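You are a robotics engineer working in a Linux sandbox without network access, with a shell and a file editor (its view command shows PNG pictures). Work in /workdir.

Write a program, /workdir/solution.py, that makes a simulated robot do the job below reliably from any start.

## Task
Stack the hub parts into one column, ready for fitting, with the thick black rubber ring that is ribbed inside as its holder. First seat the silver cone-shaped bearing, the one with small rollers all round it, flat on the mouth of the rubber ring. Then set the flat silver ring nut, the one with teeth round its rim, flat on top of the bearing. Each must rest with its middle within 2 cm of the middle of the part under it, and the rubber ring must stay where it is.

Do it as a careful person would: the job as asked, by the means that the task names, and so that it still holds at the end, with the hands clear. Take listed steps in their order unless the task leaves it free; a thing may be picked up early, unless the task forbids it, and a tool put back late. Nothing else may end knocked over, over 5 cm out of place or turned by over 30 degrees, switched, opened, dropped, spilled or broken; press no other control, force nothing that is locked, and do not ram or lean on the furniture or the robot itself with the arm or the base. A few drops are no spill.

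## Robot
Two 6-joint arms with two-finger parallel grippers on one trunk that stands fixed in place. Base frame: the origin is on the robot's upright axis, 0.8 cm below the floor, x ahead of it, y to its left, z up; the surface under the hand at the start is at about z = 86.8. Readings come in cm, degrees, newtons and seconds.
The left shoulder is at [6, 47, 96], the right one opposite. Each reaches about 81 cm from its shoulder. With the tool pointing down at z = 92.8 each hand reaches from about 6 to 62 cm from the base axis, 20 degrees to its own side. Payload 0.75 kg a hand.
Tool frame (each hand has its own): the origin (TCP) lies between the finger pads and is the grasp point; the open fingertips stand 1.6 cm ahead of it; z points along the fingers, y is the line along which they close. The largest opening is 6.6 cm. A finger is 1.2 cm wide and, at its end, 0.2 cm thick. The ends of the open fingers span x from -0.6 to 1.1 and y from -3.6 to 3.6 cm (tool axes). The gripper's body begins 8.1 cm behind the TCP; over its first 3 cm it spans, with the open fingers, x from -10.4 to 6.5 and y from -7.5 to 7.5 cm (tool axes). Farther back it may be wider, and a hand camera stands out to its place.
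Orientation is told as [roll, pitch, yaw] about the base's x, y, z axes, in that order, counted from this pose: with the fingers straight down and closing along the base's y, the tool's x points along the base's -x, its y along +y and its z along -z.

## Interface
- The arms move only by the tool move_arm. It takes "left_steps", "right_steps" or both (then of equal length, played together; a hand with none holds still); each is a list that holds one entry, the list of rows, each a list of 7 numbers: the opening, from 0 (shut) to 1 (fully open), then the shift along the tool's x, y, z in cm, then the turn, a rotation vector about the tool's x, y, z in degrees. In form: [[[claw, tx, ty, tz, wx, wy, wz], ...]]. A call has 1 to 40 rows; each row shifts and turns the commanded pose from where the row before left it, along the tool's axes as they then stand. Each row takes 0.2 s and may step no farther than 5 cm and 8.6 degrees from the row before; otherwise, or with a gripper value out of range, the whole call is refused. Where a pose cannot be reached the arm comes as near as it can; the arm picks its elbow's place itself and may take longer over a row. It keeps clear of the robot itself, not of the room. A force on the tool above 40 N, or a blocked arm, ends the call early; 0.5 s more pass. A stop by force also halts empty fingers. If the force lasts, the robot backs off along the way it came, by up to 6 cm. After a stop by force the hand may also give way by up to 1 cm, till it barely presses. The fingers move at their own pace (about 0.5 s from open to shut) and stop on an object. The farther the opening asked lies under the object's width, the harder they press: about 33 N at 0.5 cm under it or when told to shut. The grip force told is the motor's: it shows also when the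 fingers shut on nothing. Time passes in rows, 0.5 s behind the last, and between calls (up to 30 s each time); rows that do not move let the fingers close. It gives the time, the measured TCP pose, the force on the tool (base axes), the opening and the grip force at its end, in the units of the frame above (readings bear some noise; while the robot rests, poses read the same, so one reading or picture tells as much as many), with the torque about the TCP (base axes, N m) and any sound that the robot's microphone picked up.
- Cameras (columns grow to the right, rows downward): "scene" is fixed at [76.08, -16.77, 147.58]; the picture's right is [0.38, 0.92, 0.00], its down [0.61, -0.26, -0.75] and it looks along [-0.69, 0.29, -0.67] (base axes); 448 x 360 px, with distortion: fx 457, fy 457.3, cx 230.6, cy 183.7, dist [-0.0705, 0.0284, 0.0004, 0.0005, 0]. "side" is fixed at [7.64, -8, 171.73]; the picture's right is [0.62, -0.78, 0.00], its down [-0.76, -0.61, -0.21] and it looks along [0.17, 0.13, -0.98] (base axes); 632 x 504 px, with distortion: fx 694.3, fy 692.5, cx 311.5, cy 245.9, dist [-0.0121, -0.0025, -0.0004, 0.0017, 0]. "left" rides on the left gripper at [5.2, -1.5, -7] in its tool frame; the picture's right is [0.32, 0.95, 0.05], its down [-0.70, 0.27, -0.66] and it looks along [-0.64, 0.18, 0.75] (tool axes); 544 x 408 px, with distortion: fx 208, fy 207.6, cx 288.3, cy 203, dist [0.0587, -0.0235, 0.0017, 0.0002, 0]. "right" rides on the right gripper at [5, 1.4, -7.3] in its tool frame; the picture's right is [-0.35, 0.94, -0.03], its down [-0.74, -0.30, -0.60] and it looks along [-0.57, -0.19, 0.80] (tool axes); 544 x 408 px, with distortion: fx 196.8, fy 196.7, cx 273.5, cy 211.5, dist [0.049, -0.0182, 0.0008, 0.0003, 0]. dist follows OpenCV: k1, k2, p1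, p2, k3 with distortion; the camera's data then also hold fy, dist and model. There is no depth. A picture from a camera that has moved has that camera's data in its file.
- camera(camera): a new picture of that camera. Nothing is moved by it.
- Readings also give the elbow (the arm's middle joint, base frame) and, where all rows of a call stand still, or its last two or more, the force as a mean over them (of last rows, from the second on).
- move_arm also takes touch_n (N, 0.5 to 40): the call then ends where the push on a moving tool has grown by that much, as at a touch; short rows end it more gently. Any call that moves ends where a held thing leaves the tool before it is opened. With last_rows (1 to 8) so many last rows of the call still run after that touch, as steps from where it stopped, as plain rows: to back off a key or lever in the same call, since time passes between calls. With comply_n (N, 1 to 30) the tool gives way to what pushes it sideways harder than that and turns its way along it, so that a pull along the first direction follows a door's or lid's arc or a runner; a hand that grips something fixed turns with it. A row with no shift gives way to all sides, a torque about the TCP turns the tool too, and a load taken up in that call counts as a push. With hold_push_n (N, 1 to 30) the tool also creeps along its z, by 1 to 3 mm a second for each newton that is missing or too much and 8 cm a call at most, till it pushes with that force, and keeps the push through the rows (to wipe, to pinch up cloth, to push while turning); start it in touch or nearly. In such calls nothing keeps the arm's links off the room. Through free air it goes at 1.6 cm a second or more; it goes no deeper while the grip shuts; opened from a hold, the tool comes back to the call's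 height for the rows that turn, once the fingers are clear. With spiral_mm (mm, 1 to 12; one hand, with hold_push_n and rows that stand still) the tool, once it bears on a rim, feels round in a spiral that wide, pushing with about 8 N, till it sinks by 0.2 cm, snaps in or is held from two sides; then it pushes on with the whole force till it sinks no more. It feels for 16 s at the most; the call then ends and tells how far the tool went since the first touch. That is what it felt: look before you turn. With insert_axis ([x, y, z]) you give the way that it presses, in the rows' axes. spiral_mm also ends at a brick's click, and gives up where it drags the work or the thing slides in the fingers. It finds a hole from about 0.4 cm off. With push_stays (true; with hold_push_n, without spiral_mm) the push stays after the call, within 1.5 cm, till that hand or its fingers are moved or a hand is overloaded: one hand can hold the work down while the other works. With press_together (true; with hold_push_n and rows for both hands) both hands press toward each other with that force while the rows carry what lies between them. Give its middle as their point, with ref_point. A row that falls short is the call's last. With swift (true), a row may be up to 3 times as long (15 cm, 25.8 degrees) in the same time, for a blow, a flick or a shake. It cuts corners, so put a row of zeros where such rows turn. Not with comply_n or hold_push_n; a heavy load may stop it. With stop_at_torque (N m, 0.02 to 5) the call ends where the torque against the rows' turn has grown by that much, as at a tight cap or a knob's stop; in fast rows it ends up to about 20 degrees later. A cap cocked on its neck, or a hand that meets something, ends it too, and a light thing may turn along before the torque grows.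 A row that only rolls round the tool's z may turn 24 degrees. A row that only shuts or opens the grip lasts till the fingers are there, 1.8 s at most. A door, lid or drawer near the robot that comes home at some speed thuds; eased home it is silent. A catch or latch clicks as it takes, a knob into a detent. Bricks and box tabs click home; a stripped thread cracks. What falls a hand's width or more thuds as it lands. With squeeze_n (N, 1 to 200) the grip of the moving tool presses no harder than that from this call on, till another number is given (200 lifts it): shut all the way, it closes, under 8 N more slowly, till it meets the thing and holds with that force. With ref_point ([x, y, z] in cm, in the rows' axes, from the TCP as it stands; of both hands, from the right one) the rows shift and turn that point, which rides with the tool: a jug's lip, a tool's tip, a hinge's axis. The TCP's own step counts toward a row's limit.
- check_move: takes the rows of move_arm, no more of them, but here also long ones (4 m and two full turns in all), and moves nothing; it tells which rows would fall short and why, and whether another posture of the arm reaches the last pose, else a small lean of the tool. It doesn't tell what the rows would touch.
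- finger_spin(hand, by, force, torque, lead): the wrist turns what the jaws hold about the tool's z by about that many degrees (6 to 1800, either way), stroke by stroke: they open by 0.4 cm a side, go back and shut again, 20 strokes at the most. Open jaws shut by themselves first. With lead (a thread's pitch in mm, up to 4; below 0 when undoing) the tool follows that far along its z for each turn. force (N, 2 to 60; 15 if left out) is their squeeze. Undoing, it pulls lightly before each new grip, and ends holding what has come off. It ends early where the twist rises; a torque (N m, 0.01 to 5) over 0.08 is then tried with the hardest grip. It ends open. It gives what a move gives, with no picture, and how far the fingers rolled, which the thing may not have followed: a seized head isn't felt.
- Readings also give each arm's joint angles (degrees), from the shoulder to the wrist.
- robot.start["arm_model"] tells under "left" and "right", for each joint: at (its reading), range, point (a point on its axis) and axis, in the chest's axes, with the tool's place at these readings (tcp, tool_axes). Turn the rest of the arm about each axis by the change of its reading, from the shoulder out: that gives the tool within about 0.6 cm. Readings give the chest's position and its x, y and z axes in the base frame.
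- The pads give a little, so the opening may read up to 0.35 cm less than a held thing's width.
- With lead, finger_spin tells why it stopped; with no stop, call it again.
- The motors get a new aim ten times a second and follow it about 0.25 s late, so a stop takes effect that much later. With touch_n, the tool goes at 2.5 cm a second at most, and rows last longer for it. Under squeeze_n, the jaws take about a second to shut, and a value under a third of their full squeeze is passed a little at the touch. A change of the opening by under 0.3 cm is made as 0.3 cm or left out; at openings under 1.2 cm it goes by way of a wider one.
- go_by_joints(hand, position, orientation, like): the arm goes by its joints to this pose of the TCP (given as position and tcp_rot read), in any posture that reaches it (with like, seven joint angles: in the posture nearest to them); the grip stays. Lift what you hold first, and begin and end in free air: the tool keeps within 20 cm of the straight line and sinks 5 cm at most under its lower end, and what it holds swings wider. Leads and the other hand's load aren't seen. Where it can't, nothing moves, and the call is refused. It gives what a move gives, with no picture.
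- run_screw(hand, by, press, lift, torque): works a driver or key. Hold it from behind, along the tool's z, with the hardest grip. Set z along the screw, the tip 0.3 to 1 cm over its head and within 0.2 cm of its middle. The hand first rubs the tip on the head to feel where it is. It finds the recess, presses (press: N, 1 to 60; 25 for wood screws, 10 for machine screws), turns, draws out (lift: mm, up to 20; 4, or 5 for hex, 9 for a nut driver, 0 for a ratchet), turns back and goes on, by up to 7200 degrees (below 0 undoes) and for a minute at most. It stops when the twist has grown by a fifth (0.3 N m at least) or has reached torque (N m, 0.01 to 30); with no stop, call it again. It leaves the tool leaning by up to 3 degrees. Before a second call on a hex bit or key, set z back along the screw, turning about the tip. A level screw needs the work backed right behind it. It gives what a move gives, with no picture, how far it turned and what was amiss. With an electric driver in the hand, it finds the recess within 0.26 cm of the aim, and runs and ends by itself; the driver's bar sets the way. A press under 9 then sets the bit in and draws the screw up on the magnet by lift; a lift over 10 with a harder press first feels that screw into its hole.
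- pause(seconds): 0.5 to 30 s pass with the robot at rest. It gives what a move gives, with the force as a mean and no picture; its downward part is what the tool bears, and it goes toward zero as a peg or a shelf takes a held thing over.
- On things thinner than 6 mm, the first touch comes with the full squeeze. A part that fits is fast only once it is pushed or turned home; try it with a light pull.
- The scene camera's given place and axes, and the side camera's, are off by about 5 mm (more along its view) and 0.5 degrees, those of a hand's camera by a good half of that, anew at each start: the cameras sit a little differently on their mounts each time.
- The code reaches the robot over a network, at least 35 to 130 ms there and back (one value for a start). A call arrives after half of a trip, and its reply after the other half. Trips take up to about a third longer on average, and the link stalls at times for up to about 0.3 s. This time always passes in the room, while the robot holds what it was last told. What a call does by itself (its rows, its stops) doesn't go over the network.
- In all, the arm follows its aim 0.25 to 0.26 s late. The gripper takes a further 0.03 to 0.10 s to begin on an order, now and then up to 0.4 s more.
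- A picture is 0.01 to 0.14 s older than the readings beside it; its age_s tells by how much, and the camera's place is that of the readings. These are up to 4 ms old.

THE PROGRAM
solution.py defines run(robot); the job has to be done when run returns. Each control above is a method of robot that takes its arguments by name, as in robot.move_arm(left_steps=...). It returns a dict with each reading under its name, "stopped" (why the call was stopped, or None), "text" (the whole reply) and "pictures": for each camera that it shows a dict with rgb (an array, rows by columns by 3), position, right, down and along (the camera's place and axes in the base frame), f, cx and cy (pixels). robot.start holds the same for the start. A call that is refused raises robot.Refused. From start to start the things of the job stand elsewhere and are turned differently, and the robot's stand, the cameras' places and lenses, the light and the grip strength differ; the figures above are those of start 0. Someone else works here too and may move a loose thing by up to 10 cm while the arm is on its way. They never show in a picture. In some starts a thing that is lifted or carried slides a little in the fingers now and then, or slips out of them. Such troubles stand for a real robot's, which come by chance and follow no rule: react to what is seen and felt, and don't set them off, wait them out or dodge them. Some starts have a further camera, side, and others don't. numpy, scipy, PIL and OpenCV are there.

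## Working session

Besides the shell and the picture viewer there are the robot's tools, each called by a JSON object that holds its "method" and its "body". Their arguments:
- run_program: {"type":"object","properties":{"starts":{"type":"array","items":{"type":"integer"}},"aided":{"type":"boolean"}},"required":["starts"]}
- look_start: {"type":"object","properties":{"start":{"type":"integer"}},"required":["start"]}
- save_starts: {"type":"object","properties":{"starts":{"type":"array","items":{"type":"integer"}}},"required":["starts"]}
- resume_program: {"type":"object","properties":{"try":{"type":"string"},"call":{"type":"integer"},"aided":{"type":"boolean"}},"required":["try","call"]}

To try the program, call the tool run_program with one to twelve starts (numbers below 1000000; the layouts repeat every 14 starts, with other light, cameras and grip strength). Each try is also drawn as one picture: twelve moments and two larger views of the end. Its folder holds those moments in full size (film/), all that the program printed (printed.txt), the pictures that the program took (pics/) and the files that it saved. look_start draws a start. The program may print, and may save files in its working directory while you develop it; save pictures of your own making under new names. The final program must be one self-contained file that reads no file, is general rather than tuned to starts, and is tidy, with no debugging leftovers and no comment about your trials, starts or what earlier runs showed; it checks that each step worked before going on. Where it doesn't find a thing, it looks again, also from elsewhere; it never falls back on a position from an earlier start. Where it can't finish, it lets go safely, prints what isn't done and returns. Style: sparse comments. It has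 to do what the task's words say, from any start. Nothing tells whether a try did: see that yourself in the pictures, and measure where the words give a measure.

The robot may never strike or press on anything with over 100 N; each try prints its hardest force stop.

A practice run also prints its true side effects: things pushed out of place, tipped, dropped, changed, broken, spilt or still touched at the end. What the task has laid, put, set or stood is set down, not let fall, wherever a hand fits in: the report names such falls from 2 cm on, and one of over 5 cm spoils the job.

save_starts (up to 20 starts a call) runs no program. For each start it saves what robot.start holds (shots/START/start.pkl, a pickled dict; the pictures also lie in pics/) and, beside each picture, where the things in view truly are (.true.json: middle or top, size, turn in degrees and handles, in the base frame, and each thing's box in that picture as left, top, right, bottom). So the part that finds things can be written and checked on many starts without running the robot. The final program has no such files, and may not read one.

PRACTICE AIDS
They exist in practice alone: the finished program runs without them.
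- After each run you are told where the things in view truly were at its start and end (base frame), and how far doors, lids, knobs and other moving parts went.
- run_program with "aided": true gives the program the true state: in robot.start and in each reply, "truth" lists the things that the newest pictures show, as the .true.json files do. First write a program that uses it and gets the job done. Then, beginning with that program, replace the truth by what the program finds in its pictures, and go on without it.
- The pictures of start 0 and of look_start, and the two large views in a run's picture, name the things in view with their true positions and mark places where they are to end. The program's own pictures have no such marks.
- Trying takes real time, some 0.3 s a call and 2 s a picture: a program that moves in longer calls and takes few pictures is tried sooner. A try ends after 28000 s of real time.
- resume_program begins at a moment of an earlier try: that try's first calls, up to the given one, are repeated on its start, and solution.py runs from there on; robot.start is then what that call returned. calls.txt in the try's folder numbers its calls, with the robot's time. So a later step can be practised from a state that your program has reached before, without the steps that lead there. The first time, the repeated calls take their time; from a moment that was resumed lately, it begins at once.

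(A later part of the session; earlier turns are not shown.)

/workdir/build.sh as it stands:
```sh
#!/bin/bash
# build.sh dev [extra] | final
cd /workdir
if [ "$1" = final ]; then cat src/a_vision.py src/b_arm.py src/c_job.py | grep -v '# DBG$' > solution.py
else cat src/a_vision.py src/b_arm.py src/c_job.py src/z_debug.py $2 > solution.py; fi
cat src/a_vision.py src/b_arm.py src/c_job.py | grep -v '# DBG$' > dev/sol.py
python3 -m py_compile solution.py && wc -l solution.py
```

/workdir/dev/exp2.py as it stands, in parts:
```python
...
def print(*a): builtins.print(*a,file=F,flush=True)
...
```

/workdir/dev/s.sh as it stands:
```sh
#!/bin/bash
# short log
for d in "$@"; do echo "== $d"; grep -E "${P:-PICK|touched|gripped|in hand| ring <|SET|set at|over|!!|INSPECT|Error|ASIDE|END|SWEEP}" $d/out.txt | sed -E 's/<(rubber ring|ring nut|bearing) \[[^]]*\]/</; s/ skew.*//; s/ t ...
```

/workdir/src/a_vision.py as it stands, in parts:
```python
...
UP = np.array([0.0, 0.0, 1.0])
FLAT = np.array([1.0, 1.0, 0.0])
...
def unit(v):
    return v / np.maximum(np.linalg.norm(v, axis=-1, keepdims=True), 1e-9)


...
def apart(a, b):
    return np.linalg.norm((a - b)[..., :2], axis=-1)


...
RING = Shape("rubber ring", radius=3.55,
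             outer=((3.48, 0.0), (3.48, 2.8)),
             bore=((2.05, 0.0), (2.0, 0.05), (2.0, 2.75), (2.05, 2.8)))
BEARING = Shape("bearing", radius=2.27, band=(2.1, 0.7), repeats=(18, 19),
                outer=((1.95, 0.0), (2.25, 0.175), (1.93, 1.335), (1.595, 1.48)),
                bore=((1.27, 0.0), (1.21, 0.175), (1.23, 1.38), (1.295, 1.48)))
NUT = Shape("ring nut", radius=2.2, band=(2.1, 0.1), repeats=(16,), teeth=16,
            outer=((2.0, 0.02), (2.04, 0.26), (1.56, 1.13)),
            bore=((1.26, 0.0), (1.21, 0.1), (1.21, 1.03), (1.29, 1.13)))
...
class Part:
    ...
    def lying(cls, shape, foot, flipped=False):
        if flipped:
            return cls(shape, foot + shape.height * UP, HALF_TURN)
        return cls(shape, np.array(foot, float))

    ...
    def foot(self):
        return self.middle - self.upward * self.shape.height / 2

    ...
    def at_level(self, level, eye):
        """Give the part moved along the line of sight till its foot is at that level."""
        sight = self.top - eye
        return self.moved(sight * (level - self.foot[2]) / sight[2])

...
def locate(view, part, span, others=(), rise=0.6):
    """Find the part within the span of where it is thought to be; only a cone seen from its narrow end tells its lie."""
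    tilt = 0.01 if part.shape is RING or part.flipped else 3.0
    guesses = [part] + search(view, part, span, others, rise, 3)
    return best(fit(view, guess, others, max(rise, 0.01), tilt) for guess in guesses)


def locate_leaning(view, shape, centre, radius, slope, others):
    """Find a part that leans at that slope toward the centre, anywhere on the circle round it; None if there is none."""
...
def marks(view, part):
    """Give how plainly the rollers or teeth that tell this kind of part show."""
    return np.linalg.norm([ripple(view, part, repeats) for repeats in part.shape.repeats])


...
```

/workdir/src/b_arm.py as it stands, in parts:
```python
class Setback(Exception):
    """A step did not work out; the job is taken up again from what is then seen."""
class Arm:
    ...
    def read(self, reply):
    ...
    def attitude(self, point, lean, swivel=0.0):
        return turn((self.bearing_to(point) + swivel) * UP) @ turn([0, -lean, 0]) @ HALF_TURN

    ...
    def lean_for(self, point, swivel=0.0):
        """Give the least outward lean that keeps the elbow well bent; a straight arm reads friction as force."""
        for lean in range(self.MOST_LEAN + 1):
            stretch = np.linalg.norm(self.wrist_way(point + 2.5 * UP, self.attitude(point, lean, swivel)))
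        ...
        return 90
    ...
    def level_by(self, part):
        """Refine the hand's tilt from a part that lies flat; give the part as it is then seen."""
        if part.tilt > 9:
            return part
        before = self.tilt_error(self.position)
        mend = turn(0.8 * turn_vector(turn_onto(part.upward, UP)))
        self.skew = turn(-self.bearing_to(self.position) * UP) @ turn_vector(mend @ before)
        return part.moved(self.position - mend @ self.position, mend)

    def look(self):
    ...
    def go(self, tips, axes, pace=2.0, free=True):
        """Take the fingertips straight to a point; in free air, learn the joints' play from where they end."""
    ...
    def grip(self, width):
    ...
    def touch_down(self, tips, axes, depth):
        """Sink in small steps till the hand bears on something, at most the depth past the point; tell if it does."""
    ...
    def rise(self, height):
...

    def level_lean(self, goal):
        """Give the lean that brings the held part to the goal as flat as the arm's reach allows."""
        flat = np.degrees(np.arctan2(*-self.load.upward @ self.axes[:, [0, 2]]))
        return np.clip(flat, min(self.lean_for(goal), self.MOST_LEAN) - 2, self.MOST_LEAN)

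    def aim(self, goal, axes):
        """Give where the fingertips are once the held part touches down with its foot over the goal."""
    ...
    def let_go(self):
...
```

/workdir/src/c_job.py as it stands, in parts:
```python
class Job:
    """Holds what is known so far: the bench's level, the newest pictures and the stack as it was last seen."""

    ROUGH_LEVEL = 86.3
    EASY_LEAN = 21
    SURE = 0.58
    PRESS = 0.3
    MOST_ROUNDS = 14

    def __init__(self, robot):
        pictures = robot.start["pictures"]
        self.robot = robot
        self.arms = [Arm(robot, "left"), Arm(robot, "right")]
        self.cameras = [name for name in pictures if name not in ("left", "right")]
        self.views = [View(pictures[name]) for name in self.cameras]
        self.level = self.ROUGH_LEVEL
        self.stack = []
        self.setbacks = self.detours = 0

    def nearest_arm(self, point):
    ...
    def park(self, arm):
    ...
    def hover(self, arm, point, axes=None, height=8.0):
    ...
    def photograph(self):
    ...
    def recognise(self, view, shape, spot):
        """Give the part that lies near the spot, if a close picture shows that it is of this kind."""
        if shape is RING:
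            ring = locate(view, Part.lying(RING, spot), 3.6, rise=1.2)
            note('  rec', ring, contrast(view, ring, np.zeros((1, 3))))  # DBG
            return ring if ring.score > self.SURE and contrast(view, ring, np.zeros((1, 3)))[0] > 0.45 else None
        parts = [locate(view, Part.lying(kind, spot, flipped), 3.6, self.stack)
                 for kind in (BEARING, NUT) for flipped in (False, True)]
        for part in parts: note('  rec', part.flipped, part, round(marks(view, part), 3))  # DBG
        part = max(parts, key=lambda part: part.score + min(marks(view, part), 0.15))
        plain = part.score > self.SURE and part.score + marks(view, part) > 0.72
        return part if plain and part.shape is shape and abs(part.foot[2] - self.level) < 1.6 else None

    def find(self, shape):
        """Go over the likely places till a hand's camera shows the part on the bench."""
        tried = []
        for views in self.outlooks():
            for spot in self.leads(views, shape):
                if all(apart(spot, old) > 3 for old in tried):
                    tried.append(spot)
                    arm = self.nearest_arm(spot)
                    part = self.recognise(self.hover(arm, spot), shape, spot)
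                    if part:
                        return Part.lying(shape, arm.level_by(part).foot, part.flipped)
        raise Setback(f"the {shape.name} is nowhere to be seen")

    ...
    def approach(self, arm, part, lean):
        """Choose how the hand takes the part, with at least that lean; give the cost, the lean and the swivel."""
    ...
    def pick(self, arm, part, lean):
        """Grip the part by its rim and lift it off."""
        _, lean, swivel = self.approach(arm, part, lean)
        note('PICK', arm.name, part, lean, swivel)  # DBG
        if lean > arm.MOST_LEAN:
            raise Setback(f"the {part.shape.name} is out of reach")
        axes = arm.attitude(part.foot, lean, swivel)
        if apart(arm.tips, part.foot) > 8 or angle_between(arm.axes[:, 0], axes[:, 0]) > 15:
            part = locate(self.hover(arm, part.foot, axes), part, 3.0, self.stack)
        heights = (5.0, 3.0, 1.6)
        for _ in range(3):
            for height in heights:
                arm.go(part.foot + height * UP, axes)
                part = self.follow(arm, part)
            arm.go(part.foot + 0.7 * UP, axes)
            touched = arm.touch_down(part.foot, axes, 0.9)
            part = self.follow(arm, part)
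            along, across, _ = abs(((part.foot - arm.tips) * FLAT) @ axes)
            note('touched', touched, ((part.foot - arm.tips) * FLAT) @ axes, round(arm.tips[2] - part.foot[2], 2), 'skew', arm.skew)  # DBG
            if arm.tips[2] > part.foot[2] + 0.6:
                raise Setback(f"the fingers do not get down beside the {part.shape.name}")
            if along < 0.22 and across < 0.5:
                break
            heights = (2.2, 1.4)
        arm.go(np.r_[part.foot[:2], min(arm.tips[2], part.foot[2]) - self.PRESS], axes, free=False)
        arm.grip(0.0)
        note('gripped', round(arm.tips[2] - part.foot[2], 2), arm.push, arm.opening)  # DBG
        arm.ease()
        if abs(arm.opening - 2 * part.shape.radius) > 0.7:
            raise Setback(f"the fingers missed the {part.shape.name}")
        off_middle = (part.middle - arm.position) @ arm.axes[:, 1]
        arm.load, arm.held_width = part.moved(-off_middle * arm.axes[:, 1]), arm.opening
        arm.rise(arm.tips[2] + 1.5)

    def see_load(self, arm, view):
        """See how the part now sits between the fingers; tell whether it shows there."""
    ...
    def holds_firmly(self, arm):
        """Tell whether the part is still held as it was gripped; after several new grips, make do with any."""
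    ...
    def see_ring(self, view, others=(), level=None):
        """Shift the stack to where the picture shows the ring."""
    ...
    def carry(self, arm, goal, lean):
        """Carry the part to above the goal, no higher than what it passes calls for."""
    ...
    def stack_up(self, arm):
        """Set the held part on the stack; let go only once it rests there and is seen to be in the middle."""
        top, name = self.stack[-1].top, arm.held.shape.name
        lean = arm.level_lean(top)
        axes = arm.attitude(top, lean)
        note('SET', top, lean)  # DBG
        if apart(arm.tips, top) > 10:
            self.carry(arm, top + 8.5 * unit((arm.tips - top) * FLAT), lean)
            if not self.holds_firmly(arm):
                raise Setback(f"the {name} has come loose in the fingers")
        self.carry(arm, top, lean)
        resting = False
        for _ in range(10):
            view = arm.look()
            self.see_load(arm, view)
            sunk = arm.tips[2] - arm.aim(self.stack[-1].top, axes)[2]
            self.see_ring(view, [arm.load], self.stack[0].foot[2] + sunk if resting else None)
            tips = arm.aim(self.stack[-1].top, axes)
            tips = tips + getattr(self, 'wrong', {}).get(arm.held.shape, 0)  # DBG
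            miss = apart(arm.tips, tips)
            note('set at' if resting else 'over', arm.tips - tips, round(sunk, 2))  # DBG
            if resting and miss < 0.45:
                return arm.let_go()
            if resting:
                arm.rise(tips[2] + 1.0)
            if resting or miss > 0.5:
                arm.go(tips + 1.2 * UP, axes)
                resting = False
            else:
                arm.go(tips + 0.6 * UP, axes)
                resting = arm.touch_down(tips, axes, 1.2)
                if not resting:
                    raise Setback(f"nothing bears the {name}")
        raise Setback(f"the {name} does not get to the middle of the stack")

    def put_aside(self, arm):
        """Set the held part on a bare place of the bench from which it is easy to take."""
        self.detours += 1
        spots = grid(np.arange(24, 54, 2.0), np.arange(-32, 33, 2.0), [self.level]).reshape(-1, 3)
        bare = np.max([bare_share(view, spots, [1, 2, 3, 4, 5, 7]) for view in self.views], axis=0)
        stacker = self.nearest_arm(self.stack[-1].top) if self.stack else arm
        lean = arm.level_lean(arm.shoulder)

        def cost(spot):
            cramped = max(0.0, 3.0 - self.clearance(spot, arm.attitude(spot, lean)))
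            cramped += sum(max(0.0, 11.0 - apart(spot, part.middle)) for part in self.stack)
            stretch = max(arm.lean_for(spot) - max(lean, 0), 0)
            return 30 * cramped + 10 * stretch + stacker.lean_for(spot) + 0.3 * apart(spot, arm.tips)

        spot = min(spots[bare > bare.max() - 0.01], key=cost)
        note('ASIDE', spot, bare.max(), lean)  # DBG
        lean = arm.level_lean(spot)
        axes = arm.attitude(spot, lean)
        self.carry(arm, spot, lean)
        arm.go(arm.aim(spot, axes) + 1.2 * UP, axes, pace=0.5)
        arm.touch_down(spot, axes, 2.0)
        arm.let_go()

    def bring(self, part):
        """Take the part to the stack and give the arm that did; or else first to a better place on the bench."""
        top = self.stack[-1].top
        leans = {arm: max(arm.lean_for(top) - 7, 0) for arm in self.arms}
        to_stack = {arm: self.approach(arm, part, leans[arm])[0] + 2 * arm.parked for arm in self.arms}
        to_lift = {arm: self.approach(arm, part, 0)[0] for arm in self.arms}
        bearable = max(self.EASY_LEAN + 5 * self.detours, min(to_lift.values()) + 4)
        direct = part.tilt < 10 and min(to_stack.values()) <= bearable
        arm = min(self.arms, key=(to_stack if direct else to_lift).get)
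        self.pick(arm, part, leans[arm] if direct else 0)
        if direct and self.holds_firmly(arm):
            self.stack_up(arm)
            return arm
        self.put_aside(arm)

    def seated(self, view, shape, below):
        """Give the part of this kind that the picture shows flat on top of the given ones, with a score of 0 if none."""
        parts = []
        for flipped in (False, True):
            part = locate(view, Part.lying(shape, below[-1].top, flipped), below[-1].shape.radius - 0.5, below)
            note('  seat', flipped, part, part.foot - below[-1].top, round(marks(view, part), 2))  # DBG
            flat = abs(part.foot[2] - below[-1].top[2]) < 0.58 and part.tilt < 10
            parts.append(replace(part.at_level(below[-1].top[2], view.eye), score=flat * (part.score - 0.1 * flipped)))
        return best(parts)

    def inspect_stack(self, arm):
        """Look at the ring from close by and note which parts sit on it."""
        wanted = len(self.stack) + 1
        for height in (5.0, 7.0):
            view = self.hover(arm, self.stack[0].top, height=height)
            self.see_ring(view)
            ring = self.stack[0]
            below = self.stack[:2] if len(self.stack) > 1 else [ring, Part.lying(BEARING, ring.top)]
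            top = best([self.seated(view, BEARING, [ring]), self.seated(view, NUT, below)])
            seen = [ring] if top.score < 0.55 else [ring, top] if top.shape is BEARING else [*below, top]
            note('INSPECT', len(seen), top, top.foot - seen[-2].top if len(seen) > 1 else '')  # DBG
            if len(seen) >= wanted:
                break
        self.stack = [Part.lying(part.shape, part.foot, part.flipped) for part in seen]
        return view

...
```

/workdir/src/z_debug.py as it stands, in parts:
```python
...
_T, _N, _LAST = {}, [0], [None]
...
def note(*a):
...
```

```bash
cd /workdir && python3 - <<'EOF'
s=open('src/c_job.py').read()
old=s[s.index('    def bring'):]
new='''    def bring(self, part):
        """Take the part to the stack, or first to a place on the bench from where that goes better."""
        top = self.stack[-1].top
        leans = {arm: max(arm.lean_for(top) - 7, 0) for arm in self.arms}
        to_stack = {arm: self.approach(arm, part, leans[arm])[0] + 2 * arm.parked for arm in self.arms}
        to_lift = {arm: self.approach(arm, part, 0)[0] for arm in self.arms}
        bearable = max(self.EASY_LEAN + 5 * self.detours, min(to_lift.values()) + 4)
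        direct = part.tilt < 10 and min(to_stack.values()) <= bearable
        arm = min(self.arms, key=(to_stack if direct else to_lift).get)
        self.pick(arm, part, leans[arm] if direct else 0)
        self.taken[part.shape] = part
        if direct and self.holds_firmly(arm):
            self.stack_up(arm)
            self.in_doubt = True
        else:
            self.put_aside(arm)

    def topple(self, arm, part):
        """Brush along the ring with shut fingers, so that a part that leans on it slides down flat."""
        ring = self.stack[0]
        outward = unit((part.middle - ring.middle) * FLAT)
        way = np.cross(UP, outward)
        way *= np.sign(way @ (arm.shoulder - part.middle))
        middle = ring.foot + 5.1 * outward + 1.5 * UP
        axes = arm.attitude(middle, min(arm.lean_for(middle), 25))
        note('SWEEP', part)  # DBG
        arm.grip(0.0)
        arm.go(middle - 3.8 * way + 6 * UP, axes)
        arm.go(middle - 3.8 * way, axes, pace=1.2)
        arm.go(middle + 3.0 * way, axes, pace=0.6)
        arm.rise(self.level + 8)
        arm.grip(arm.WIDEST)

    def seated(self, view, shape, below):
        """Give the part of this kind that the picture shows flat on top of the given ones, if there is one."""
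        if shape not in self.taken:
            return None
        top, flipped = below[-1].top, self.taken[shape].flipped
        part = locate(view, Part.lying(shape, top, flipped), below[-1].shape.radius, below)
        note('  seat', flipped, part, part.foot - top, round(marks(view, part), 2))  # DBG
        plain = part.score > 0.5 and (shape is NUT or flipped or marks(view, part) > 0.1)
        if plain and abs(part.foot[2] - top[2]) < 0.5 and part.tilt < 10:
            return Part.lying(shape, part.at_level(top[2], view.eye).foot, flipped)
        return None

    def read_stack(self, view):
        """Give the parts that lie flat on one another, from the ring up."""
        self.see_ring(view)
        ring = self.stack[0]
        bearing = self.seated(view, BEARING, [ring])
        if bearing:
            return [ring, bearing]
        below = self.stack if len(self.stack) > 1 else [ring, Part.lying(BEARING, ring.top)]
        nut = self.seated(view, NUT, below)
        return [*below, nut] if nut else [ring]

    def review(self):
        """See from close by which parts sit well on the ring; give one that lies on it and has to be set anew."""
        arms = sorted(self.arms, key=lambda arm: (arm.lean_for(self.stack[0].top) > 30, arm.parked))
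        arm = arms[self.vain_searches % 2]
        for height in (5.0, 7.0):
            view = self.hover(arm, self.stack[0].top, height=height)
            seen = self.read_stack(view)
            note('INSPECT', len(seen), seen[-1], seen[-1].foot - seen[-2].top if len(seen) > 1 else '')  # DBG
            if len(seen) > len(self.stack):
                break
        ring, before = seen[0], self.stack
        self.in_doubt = False
        if len(seen) < len(before):
            propped = locate_leaning(view, NUT, before[1].foot + 1.7 * UP, 2.0, 33, before)
            note('PROPPED', propped)  # DBG
            if propped:
                return propped
        if len(seen) == 2 and apart(seen[1].foot, ring.top) > 1.3:
            self.stack = [ring]
            return seen[1]
        self.stack = seen
        if len(seen) <= len(before):
            leaning = locate_leaning(view, self.ORDER[len(seen)], ring.foot + 2.25 * UP, 4.5, 60, seen)
            if leaning:
                self.topple(arm, leaning)
                self.in_doubt = True
        return None

    def step(self):
        self.free_hands()
        if not self.stack:
            self.stack = [self.find(RING)]
            self.level = self.stack[0].foot[2]
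        askew = self.review() if self.in_doubt else None
        if not self.in_doubt and len(self.stack) < len(self.ORDER):
            self.bring(askew or self.find(self.ORDER[len(self.stack)]))

    def free_hands(self):
        for arm in self.arms:
            if arm.held:
                self.photograph()
                self.put_aside(arm)
            if arm.opening < 0.4:
                arm.rise(arm.tips[2] + 3)
                arm.grip(arm.WIDEST)
            if arm.claw < 1:
                arm.let_go()

    def withdraw(self):
        """Set down whatever is still held and take both hands clear."""
        for _ in range(3):
            try:
                self.free_hands()
                for arm in self.arms:
                    self.park(arm)
                return
            except Setback as setback:
                print("Setback:", setback)
        print("Not done: the hands could not be taken clear.")

    def work(self):
        for _ in range(self.MOST_STEPS):
            try:
                self.step()
            except Setback as setback:
                print("Setback:", setback)
                note('SETBACK', setback)  # DBG
                self.setbacks += 1
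                self.in_doubt = True
            if len(self.stack) == len(self.ORDER):
                break
        self.withdraw()
        self.photograph()  # DBG
        note('END', len(self.stack), *[(np.subtract(_T[a]['centre'], _T[b]['centre']).round(1).tolist(), _T[a]['tilt']) for a, b in ((BEARING, RING), (NUT, BEARING)) if a in _T])  # DBG
        for shape in self.ORDER[max(len(self.stack), 1):]:
            print(f"Not done: the {shape.name} is not seen on the stack.")
        if len(self.stack) == len(self.ORDER):
            print("Done: the bearing sits on the rubber ring, and the ring nut on the bearing.")


def run(robot):
    Job(robot).work()
'''
s=s.replace(old,new)
s=s.replace("    MOST_ROUNDS = 14\n","    MOST_STEPS = 18\n").replace("    ROUGH_LEVEL","    ORDER = (RING, BEARING, NUT)\n    ROUGH_LEVEL",1).replace("EASY_LEAN = 21","EASY_LEAN = 24")
s=s.replace("        self.stack = []\n        self.setbacks = self.detours = 0\n","        self.stack, self.taken, self.in_doubt = [], {}, False\n        self.setbacks = self.detours = self.vain_searches = 0\n")
s=s.replace('''        raise Setback(f"the {shape.name} is nowhere''','''        self.vain_searches += 1
        raise Setback(f"the {shape.name} is nowhere''')
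s=s.replace("part.shape is shape and abs(part.foot[2] - self.level) < 1.6 else None","part.shape is shape and lying else None").replace("        return part if plain and part.shape is shape and lying","        lying = abs(part.foot[2] - self.level) < 1.6 and part.tilt < 14\n        return part if plain and part.shape is shape and lying")
s=s.replace('''        heights = (5.0, 3.0, 1.6)
''','''        on_bench = part.foot[2] < self.level + 1.7
        heights = (5.0, 3.0, 1.6)
''').replace("touched = arm.touch_down(part.foot, axes, 0.9)","arm.touch_down(part.foot, axes, 0.4 if on_bench or part.tilt > 10 else -0.05)").replace("note('touched', touched,","note('touched',")
s=s.replace('''        arm.go(np.r_[part.foot[:2], min(arm.tips[2], part.foot[2]) - self.PRESS], axes, free=False)
''','''        if on_bench:
            arm.go(np.r_[part.foot[:2], min(arm.tips[2], part.foot[2]) - self.PRESS], axes, free=False)
''').replace("arm.tips[2] > part.foot[2] + 0.6","arm.tips[2] > part.foot[2] + 0.4")
s=s.replace("arm.touch_down(tips, axes, 1.2)","arm.touch_down(tips, axes, 0.8)").replace("arm.touch_down(spot, axes, 2.0)","arm.touch_down(arm.aim(spot, axes), axes, 2.5)")
old=s[s.index("        top, name = self.stack[-1].top"):s.index("            tips = tips + getattr")]
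new='''        top, name = self.stack[-1].top, arm.held.shape.name
        lean = arm.level_lean(top)
        note('SET', top, lean)  # DBG
        if apart(arm.tips, top) > 10:
            self.carry(arm, top + 8.5 * unit((arm.tips - top) * FLAT), lean)
            if not self.holds_firmly(arm):
                raise Setback(f"the {name} has come loose in the fingers")
        self.carry(arm, top, lean)
        resting = False
        for _ in range(10):
            view = arm.look()
            self.see_load(arm, view)
            above = arm.tips[2] - arm.aim(top, arm.axes)[2]
            self.see_ring(view, [arm.load], self.stack[0].foot[2] + above if resting else None)
            top = self.stack[-1].top
            lean = max(lean, arm.least_lean(top))
            axes = arm.attitude(top, lean)
            tips = arm.aim(top, axes)
'''
s=s.replace(old,new).replace("round(sunk, 2)","round(above, 2)")
open('src/c_job.py','w').write(s)
s=open('src/b_arm.py').read()
s=s.replace('''    def level_lean(self, goal):''','''    def least_lean(self, goal):
        return min(self.lean_for(goal), self.MOST_LEAN) - 2

    def level_lean(self, goal):''').replace("np.clip(flat, min(self.lean_for(goal), self.MOST_LEAN) - 2, self.MOST_LEAN)","np.clip(flat, self.least_lean(goal), self.MOST_LEAN)")
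s=s.replace("        if part.tilt > 9:","        if part.tilt > 9 or part.score < 0.72:")
open('src/b_arm.py','w').write(s)
EOF
cat > dev/sabotage.py <<'EOF'


_carry = Job.carry
_DROPS = {BEARING: 1, NUT: 2}
_RANGE = {BEARING: (1.5, 5.0), NUT: (1.3, 4.5)}
_RNG = []


def _bad_carry(self, arm, goal, lean):
    shape = arm.held.shape
    if not _RNG:
        _RNG.append(np.random.default_rng(int(self.robot.start['pictures']['left']['f'] * 10)))
    if self.stack and apart(goal, self.stack[-1].top) < 0.1 and _DROPS[shape]:
        _DROPS[shape] -= 1
        r = _RNG[0].uniform(*_RANGE[shape])
        _carry(self, arm, goal + r * unit((arm.tips - goal) * FLAT), lean)
        arm.grip(5.5)
        self.robot.camera(camera='side')
        c = np.array(_T[shape]['centre']) - _T[RING]['centre']
        note('DROP', shape.name, round(r, 1), 'r %.1f h %.1f' % (np.hypot(*c[:2]), c[2] + 1.4), _T[shape]['tilt'])
        arm.grip(0.0)
    _carry(self, arm, goal, lean)


Job.carry = _bad_carry
Job.MOST_STEPS = 12
EOF
./build.sh dev dev/sabotage.py
```

```text
1184 solution.py
```

{"method": "run_program", "body": {"starts": [16,28,29,31,33,34], "aided": true}}

```text
start 16: the program ran to its end; ended at 404 s after 346 calls; force stops 0; side effects: none; picture: runs/016_start16/film.png
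truly, at the start (base frame, cm): taper roller bearing middle [40.1, 15.7, 87.6], turned -34.0 degrees; ribbed rubber ring middle [41.5, 3.4, 88.3], turned 47.0 degrees; toothed ring nut middle [41.6, -7.4, 87.4], turned 126.0 degrees; rusty stud hook middle [61.7, 19.1, 88.0], turned -113.0 degrees; push-fit air connector middle [64.6, -12.2, 88.2], turned 170.0 degrees; rusty mounting plate middle [64.2, -5.7, 87.5], turned -54.0 degrees; long guard bracket middle [62.9, 10.6, 87.8], turned -140.0 degrees; adjustable link rod middle [65.5, 7.1, 87.9], turned 134.0 degrees; bolt gauge block middle [59.6, -40.1, 89.4], turned -92.0 degrees; parts scale tare button middle [53.6, 46.9, 88.8], slid to -0.0 (shut 0.0, open 0.2); rod end middle [70.4, 12.0, 87.6], turned 134.0 degrees; air tube middle [72.6, -19.1, 87.4]; stepped clamp middle [68.8, 29.7, 87.5], turned -11.0 degrees; slide clip middle [72.3, 20.2, 87.4], turned -142.0 degrees; grey mounting plate middle [72.5, 2.9, 87.7], turned 52.0 degrees
truly, at the end (base frame, cm): taper roller bearing middle [41.4, 3.4, 90.4], turned -49.0 degrees; ribbed rubber ring middle [41.4, 3.4, 88.3], turned 47.0 degrees; toothed ring nut middle [43.3, 2.5, 91.3], turned -148.0 degrees; parts scale tare button middle [53.6, 46.9, 88.8], slid to -0.0 (shut 0.0, open 0.2); bolt gauge block middle [59.6, -40.1, 89.4], turned -92.0 degrees; parts scale middle [61.7, 53.2, 87.8], turned -85.0 degrees; rusty stud hook middle [61.7, 19.1, 88.0], turned -113.0 degrees; sorting tray middle [61.8, -55.0, 88.6], turned -85.0 degrees; stepped clamp middle [68.8, 29.7, 87.5], turned -11.0 degrees; sorting tray middle [71.9, -40.9, 88.6], turned -89.0 degrees; long guard bracket middle [62.9, 10.6, 87.8], turned -140.0 degrees; push-fit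 air connector middle [64.6, -12.2, 88.2], turned 170.0 degrees
truly, parts that move: parts scale tare button slides from 0 (shut) to 2 (open) mm: -0 at the start, -0 to -0 on the way, -0 at the end
Setback: the bearing left the fingers
Setback: the ring nut left the fingers
Setback: the ring nut is nowhere to be seen
Setback: the ring nut is nowhere to be seen
Setback: the ring nut is no longer where it was
Setback: the ring nut is no longer where it was
Setback: the ring nut is no longer where it was
Setback: the ring nut left the fingers
Setback: the ring nut is nowhere to be seen
Setback: the ring nut is nowhere to be seen
Not done: the ring nut is not seen on the stack.

start 28: the program ran to its end; ended at 239 s after 225 calls; force stops 0; side effects: none; picture: runs/016_start28/film.png
truly, at the start (base frame, cm): taper roller bearing middle [34.1, 15.4, 87.6], turned 177.0 degrees; ribbed rubber ring middle [35.0, -0.5, 88.2], turned -94.0 degrees; toothed ring nut middle [34.1, -12.1, 87.4], turned 120.0 degrees; rusty stud hook middle [60.8, 9.4, 87.9], turned -121.0 degrees; long guard bracket middle [61.8, 5.8, 87.7], turned -145.0 degrees; parts scale tare button middle [55.7, 42.7, 88.7], slid to -0.0 (shut 0.0, open 0.2); push-fit air connector middle [61.5, -17.0, 88.2], turned 165.0 degrees; adjustable link rod middle [64.1, 2.1, 87.8], turned 129.0 degrees; rusty mounting plate middle [61.7, -10.5, 87.4], turned -58.0 degrees; stepped clamp middle [69.1, 24.9, 87.4], turned 23.0 degrees
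truly, at the end (base frame, cm): taper roller bearing middle [35.0, -0.7, 90.3], turned 175.0 degrees; ribbed rubber ring middle [34.9, -0.7, 88.2], turned -92.0 degrees; toothed ring nut middle [34.9, -0.7, 91.6], turned -65.0 degrees; bolt gauge block middle [54.7, -43.0, 89.3], turned -92.0 degrees; parts scale tare button middle [55.7, 42.7, 88.7], slid to -0.0 (shut 0.0, open 0.2); sorting tray middle [55.1, -59.5, 88.6], turned -89.0 degrees; parts scale middle [64.2, 48.3, 87.7], turned -89.0 degrees; six by twenty hex bolt middle [67.0, -43.0, 87.6], turned -79.0 degrees; sorting tray middle [66.4, -46.3, 88.6], turned -93.0 degrees; push-fit air connector middle [61.5, -17.0, 88.2], turned 165.0 degrees; air tube middle [68.9, -24.6, 87.4]; stepped clamp middle [69.1, 24.9, 87.4], turned 23.0 degrees; rusty stud hook middle [60.8, 9.4, 87.9], turned -121.0 degrees; rusty mounting plate middle [61.7, -10.5, 87.4], turned -58.0 degrees; sorting tray middle [66.1, -59.8, 88.6], turned -91.0 degrees
truly, parts that move: parts scale tare button slides from 0 (shut) to 2 (open) mm: -0 at the start, -0 to -0 on the way, -0 at the end
Setback: the bearing left the fingers
Setback: the ring nut left the fingers
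Setback: the ring nut left the fingers
Done: the bearing sits on the rubber ring, and the ring nut on the bearing.

start 29: the program ran to its end; ended at 218 s after 205 calls; force stops 0; side effects: none; picture: runs/016_start29/film.png
truly, at the start (base frame, cm): taper roller bearing middle [50.0, 18.8, 87.2], turned -65.0 degrees; ribbed rubber ring middle [36.1, 4.2, 87.8], turned 60.0 degrees; toothed ring nut middle [53.8, -10.3, 87.0], turned 132.0 degrees; rusty stud hook middle [62.3, 11.6, 87.6], turned -108.0 degrees; long guard bracket middle [65.4, 7.6, 87.3], turned -145.0 degrees; adjustable link rod middle [67.7, 3.9, 87.4], turned 130.0 degrees; stepped clamp middle [68.8, 20.0, 87.1], turned 10.0 degrees; push-fit air connector middle [65.3, -15.2, 87.8], turned 166.0 degrees; rusty mounting plate middle [65.4, -8.8, 87.1], turned -58.0 degrees; parts scale tare button middle [59.0, 44.4, 88.4], slid to -0.0 (shut 0.0, open 0.2); rod end middle [73.0, 8.3, 87.2], turned 130.0 degrees
truly, at the end (base frame, cm): taper roller bearing middle [36.1, 4.1, 90.0], turned -87.0 degrees; ribbed rubber ring middle [36.1, 4.2, 87.8], turned 60.0 degrees; toothed ring nut middle [36.2, 4.0, 91.3], turned -145.0 degrees; parts scale tare button middle [59.0, 44.4, 88.4], slid to -0.0 (shut 0.0, open 0.2); bolt gauge block middle [59.3, -44.3, 88.9], turned -91.0 degrees; sorting tray middle [59.1, -57.8, 88.2], turned -89.0 degrees; parts scale middle [67.5, 50.1, 87.3], turned -89.0 degrees; rusty stud hook middle [62.3, 11.6, 87.6], turned -108.0 degrees; sorting tray middle [70.3, -44.5, 88.2], turned -93.0 degrees; push-fit air connector middle [65.3, -15.2, 87.8], turned 166.0 degrees; stepped clamp middle [68.8, 20.0, 87.1],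 turned 10.0 degrees
truly, parts that move: parts scale tare button slides from 0 (shut) to 2 (open) mm: -0 at the start, -0 to -0 on the way, -0 at the end
Setback: the bearing left the fingers
Setback: the ring nut left the fingers
Setback: the ring nut left the fingers
Done: the bearing sits on the rubber ring, and the ring nut on the bearing.

start 31: the program ran to its end; ended at 561 s after 473 calls; force stops 0; side effects: none; picture: runs/016_start31/film.png
truly, at the start (base frame, cm): taper roller bearing middle [38.5, 14.7, 87.3], turned 11.0 degrees; ribbed rubber ring middle [37.1, 2.0, 88.0], turned 80.0 degrees; toothed ring nut middle [52.9, -5.4, 87.1], turned 83.0 degrees; push-fit air connector middle [65.1, -14.7, 87.9], turned 166.0 degrees; rusty mounting plate middle [65.2, -8.2, 87.2], turned -58.0 degrees; long guard bracket middle [63.2, 7.8, 87.5], turned -142.0 degrees; bolt gauge block middle [54.6, -41.4, 89.1], turned -92.0 degrees; rusty stud hook middle [67.0, 15.4, 87.7], turned -159.0 degrees; adjustable link rod middle [67.5, 4.5, 87.6], turned 130.0 degrees; stepped clamp middle [70.1, 22.7, 87.2], turned 30.0 degrees; air tube middle [72.5, -22.2, 87.1]; grey mounting plate middle [73.7, -0.3, 87.4], turned 56.0 degrees
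truly, at the end (base frame, cm): taper roller bearing middle [37.3, 1.7, 90.6], turned -30.0 degrees; ribbed rubber ring middle [37.4, 1.6, 88.0], turned 72.0 degrees; toothed ring nut middle [37.6, 1.6, 89.3], turned 8.0 degrees; bolt gauge block middle [54.6, -41.4, 89.1], turned -92.0 degrees; sorting tray middle [58.9, -57.2, 88.3], turned -89.0 degrees; sorting tray middle [70.1, -43.9, 88.3], turned -93.0 degrees; eight millimetre washer middle [61.7, -61.2, 87.0], turned -101.0 degrees; push-fit air connector middle [65.1, -14.7, 87.9], turned 166.0 degrees; stepped clamp middle [70.1, 22.7, 87.2], turned 30.0 degrees
truly, parts that move: parts scale tare button slides from 0 (shut) to 2 (open) mm: -0 at the start, -0 to -0 on the way, -0 at the end
Setback: the bearing left the fingers
Setback: the ring nut left the fingers
Setback: the ring nut left the fingers
Setback: nothing bears the ring nut
Setback: the ring nut left the fingers
Setback: the ring nut is nowhere to be seen
Setback: the bearing is nowhere to be seen
Setback: the ring nut is nowhere to be seen
Setback: the ring nut is nowhere to be seen
Setback: the ring nut is nowhere to be seen
Not done: the ring nut is not seen on the stack.

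start 33: the program ran to its end; ended at 669 s after 511 calls; force stops 0; side effects: none; picture: runs/016_start33/film.png
truly, at the start (base frame, cm): taper roller bearing middle [47.2, 19.6, 85.8], turned 53.0 degrees; ribbed rubber ring middle [39.5, 4.7, 86.5], turned -91.0 degrees; toothed ring nut middle [37.3, -10.1, 85.6], turned -88.0 degrees; rusty stud hook middle [60.4, 8.0, 86.2], turned -80.0 degrees; long guard bracket middle [62.0, 6.0, 86.0], turned -146.0 degrees; stepped clamp middle [66.6, 20.1, 85.7], turned 28.0 degrees; adjustable link rod middle [64.2, 2.3, 86.1], turned 129.0 degrees; parts scale tare button middle [56.2, 44.6, 87.0], slid to -0.0 (shut 0.0, open 0.2); push-fit air connector middle [61.4, -16.8, 86.4], turned 164.0 degrees; rusty mounting plate middle [61.6, -10.3, 85.7], turned -59.0 degrees; rod end middle [69.6, 6.6, 85.8], turned 129.0 degrees
truly, at the end (base frame, cm): taper roller bearing middle [39.6, 4.7, 88.6], turned 34.0 degrees; ribbed rubber ring middle [39.4, 4.7, 86.5], turned -91.0 degrees; toothed ring nut middle [32.7, 0.3, 85.6], turned -34.0 degrees; bolt gauge block middle [54.8, -45.7, 87.6], turned -92.0 degrees; parts scale tare button middle [56.2, 44.6, 87.0], slid to -0.0 (shut 0.0, open 0.2); sorting tray middle [54.2, -59.1, 86.8], turned -90.0 degrees; six by twenty hex bolt middle [66.4, -42.9, 85.9], turned -80.0 degrees; sorting tray middle [65.8, -46.1, 86.8], turned -94.0 degrees; push-fit air connector middle [61.4, -16.8, 86.4], turned 164.0 degrees; parts scale middle [65.4, 49.0, 86.0], turned -97.0 degrees; six by twenty hex bolt middle [68.7, -43.0, 85.9], turned 91.0 degrees; air tube middle [68.6, -24.5, 85.6]; stepped clamp middle [66.6, 20.1, 85.7], turned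 28.0 degrees; rusty mounting plate middle [61.6, -10.3, 85.7], turned -59.0 degrees; rusty stud hook middle [60.4, 8.0, 86.2], turned -80.0 degrees; sorting tray middle [65.2, -59.6, 86.8], turned -92.0 degrees
truly, parts that move: parts scale tare button slides from 0 (shut) to 2 (open) mm: -0 at the start, -0 to -0 on the way, -0 at the end
Setback: the bearing left the fingers
Setback: the ring nut left the fingers
Setback: the ring nut is nowhere to be seen
Setback: the ring nut is nowhere to be seen
Setback: the ring nut is nowhere to be seen
Setback: the ring nut is nowhere to be seen
Setback: the ring nut is nowhere to be seen
Setback: the ring nut is nowhere to be seen
Setback: the ring nut is nowhere to be seen
Setback: the ring nut is nowhere to be seen
Not done: the ring nut is not seen on the stack.

start 34: the program ran to its end; ended at 633 s after 495 calls; force stops 0; side effects: none; picture: runs/016_start34/film.png
truly, at the start (base frame, cm): taper roller bearing middle [38.7, 28.5, 87.5], turned 72.0 degrees; ribbed rubber ring middle [38.0, 13.8, 88.1], turned 153.0 degrees; toothed ring nut middle [47.4, 8.9, 87.3], turned 88.0 degrees; rusty stud hook middle [57.4, 21.7, 87.9], turned -119.0 degrees; rusty mounting plate middle [61.1, -2.0, 87.4], turned -55.0 degrees; push-fit air connector middle [61.3, -8.5, 88.1], turned 169.0 degrees; stepped clamp middle [61.5, 29.9, 87.4], turned -1.0 degrees; adjustable link rod middle [62.6, 10.8, 87.7], turned 133.0 degrees; long guard bracket middle [60.1, 14.3, 87.6], turned -141.0 degrees; parts scale middle [59.2, 55.9, 87.6], turned -95.0 degrees; grey mounting plate middle [69.6, 7.0, 87.6], turned 71.0 degrees
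truly, at the end (base frame, cm): taper roller bearing middle [37.6, 11.6, 90.3], turned 80.0 degrees; ribbed rubber ring middle [37.7, 13.6, 88.1], turned 155.0 degrees; toothed ring nut middle [46.6, 7.3, 87.3], turned 58.0 degrees; bolt gauge block middle [57.2, -37.8, 89.2], turned -87.0 degrees; sorting tray middle [57.8, -51.3, 88.5], turned -85.0 degrees; rusty stud hook middle [57.4, 21.7, 87.9], turned -119.0 degrees; stepped clamp middle [61.5, 29.9, 87.4], turned -1.0 degrees; parts scale middle [59.2, 55.9, 87.6], turned -95.0 degrees; sorting tray middle [68.2, -37.3, 88.5], turned -89.0 degrees; six by twenty hex bolt middle [68.6, -34.0, 87.5], turned -75.0 degrees; long guard bracket middle [60.1, 14.3, 87.6], turned -141.0 degrees; channel bracket middle [70.4, 37.8, 88.6], turned 88.0 degrees; six by twenty hex bolt middle [70.9, -34.0, 87.5], turned 95.0 degrees; sorting tray middle [68.8, -50.8, 88.5], turned -87.0 degrees; slide clip middle [69.6, 23.8, 87.2], turned -143.0 degrees; adjustable link rod middle [62.6, 10.8, 87.7], turned 133.0 degrees
truly, parts that move: parts scale tare button slides from 0 (shut) to 2 (open) mm: -0 at the start, -0 to -0 on the way, -0 at the end
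Setback: the bearing left the fingers
Setback: the ring nut left the fingers
Setback: the ring nut is nowhere to be seen
Setback: the ring nut is nowhere to be seen
Setback: the ring nut is nowhere to be seen
Setback: the ring nut is nowhere to be seen
Setback: the ring nut is nowhere to be seen
Setback: the ring nut is nowhere to be seen
Setback: the ring nut is nowhere to be seen
Setback: stopped in row 2 (left hand): the held thing left the tool; the commanded pose is now the measured one
Setback: the fingers do not get down beside the bearing
Not done: the bearing is not seen on the stack.
Not done: the ring nut is not seen on the stack.
```

```bash
cd /workdir && P='DROP|SWEEP|PROPPED|SETBACK|END|PICK|ASIDE' W=105 N=17 dev/s.sh runs/016_* | sed 's/SETBACK the/SB/' | grep -v 'left the fingers'
```

```text
== runs/016_start16
8 PICK left < sc 0.00 d [-0.19 -0.09 0.06] t0> 5 0
36 DROP bearing 2.2 r 2.0 h 3.5 0
42 PICK left < sc 0.00 d [-0.33 -0.22 -0.23] t0> 7 0
82 PICK right < sc 0.00 d [-0.3 0.7 0.31] t0> 17 0
109 DROP ring nut 2.1 r 12.0 h 0.5 180
153 SB ring nut is nowhere to be seen
188 SB ring nut is nowhere to be seen
197 PICK right < sc 0.00 d [-0.31 0.49 0.42] t180> 19 -30
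202 SB ring nut is no longer where it was
212 PICK right < sc 0.00 d [-0.27 0.51 0.38] t180> 19 60
217 SB ring nut is no longer where it was
227 PICK right < sc 0.00 d [-0.28 0.46 0.42] t180> 19 -60
232 SB ring nut is no longer where it was
241 PICK right < sc 0.00 d [-0.35 0.48 0.47] t180> 19 0
269 DROP ring nut 1.5 r 2.3 h 4.3 138
== runs/016_start28
9 PICK left < sc 0.00 d [-0.26 0.09 0.24] t0> 3 0
36 DROP bearing 3.7 r 4.4 h 2.4 65
45 SWEEP < tilt [-2.9 48.2] sc 0.87 d [-0.2 0.12 0.13] t59>
65 PICK left < sc 0.00 d [-0.2 0.22 0.27] t0> 3 0
109 PICK right < sc 0.00 d [-0.35 -0.1 0.17] t0> 2 0
135 DROP ring nut 4.5 r 9.1 h 0.6 180
147 PICK right < sc 0.00 d [-0.43 -0.22 0.64] t180> 1 0
171 DROP ring nut 3.0 r 9.8 h 0.6 0
183 PICK right < sc 0.00 d [-0.33 -0.16 0.17] t0> 1 30
225 END 3 ([0.1, 0.0, 2.1], 1) ([-0.1, 0.0, 1.3], 1)
== runs/016_start29
7 PICK left < sc 0.00 d [-0.26 0.96 0.19] t0> 0 0
33 DROP bearing 2.1 r 2.2 h 3.6 0
38 PICK left < sc 0.00 d [-0.11 1.43 0.11] t0> 0 0
77 PICK right < sc 0.00 d [-0.46 0.27 -0.12] t0> 18 0
103 DROP ring nut 3.8 r 13.0 h 0.6 0
115 PICK right < sc 0.00 d [-0.41 0.24 0.06] t0> 12 0
143 DROP ring nut 3.9 r 8.9 h 0.6 180
162 PICK right < sc 0.00 d [-0.35 0.18 0.09] t180> 12 30
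205 END 3 ([0.0, -0.1, 2.2], 1) ([0.1, -0.1, 1.3], 179)
== runs/016_start31
8 PICK left < sc 0.00 d [-0.4 -0.83 0.34] t0> 4 0
35 DROP bearing 2.3 r 2.0 h 3.5 0
41 PICK left < sc 0.00 d [-0.61 -0.92 0.36] t0> 6 0
87 PICK right < sc 0.00 d [-0.41 -0.07 0.16] t0> 23 0
112 DROP ring nut 3.7 r 9.9 h 0.5 180
124 PICK right < sc 0.00 d [-0.49 -0.08 0.2 ] t180> 13 0
145 DROP ring nut 2.0 r 2.2 h 4.2 138
160 PICK left < sc 0.00 d [-1.65 -0.9 -2.45] t138> 12 -20
196 SETBACK nothing bears the ring nut
198 ASIDE [36. 14. 86.97] 1.0 11.85356113166109
209 PROPPED None
213 PICK left < sc 0.00 d [-0.48 -0.76 0.34] t0> 2 60
312 SB ring nut is nowhere to be seen
== runs/016_start33
7 PICK left < sc 0.00 d [-0.48 -0.27 0.18] t0> 0 0
42 DROP bearing 3.6 r 4.4 h 2.3 64
50 SWEEP < tilt [26.5 40.6] sc 0.94 d [-0.19 -0.35 -0.15] t59>
65 PICK left < sc 0.00 d [-0.54 -0.07 0.18] t0> 0 0
105 PICK right < sc 0.00 d [-0.32 -0.72 0.29] t0> 16 0
134 DROP ring nut 1.7 r 8.0 h 0.5 180
183 SB ring nut is nowhere to be seen
229 SB ring nut is nowhere to be seen
271 SB ring nut is nowhere to be seen
317 SB ring nut is nowhere to be seen
367 SB ring nut is nowhere to be seen
413 SB ring nut is nowhere to be seen
458 SB ring nut is nowhere to be seen
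507 SB ring nut is nowhere to be seen
511 END 2 ([0.2, 0.0, 2.1], 2) ([-6.9, -4.4, -3.0], 180)
== runs/016_start34
7 PICK left < sc 0.00 d [-0.08 0.44 -0. ] t0> 0 0
34 DROP bearing 2.5 r 3.0 h 3.6 0
39 PICK left < sc 0.00 d [0.21 0.22 -0.21] t0> 0 -60
78 PICK left < sc 0.00 d [0.26 0.26 0.11] t0> 10 0
102 DROP ring nut 3.1 r 11.0 h 0.6 180
146 SB ring nut is nowhere to be seen
191 SB ring nut is nowhere to be seen
237 SB ring nut is nowhere to be seen
283 SB ring nut is nowhere to be seen
329 SB ring nut is nowhere to be seen
377 SB ring nut is nowhere to be seen
422 SB ring nut is nowhere to be seen
436 PICK left < sc 0.00 d [-6.68 6.51 0.57] t180> 0 60
464 SETBACK stopped in row 2 (left hand): the held thing left the tool; the commanded pose is now the mea
475 PICK left < sc 0.00 d [0.07 -0.47 -0.45] t0> 0 30
```

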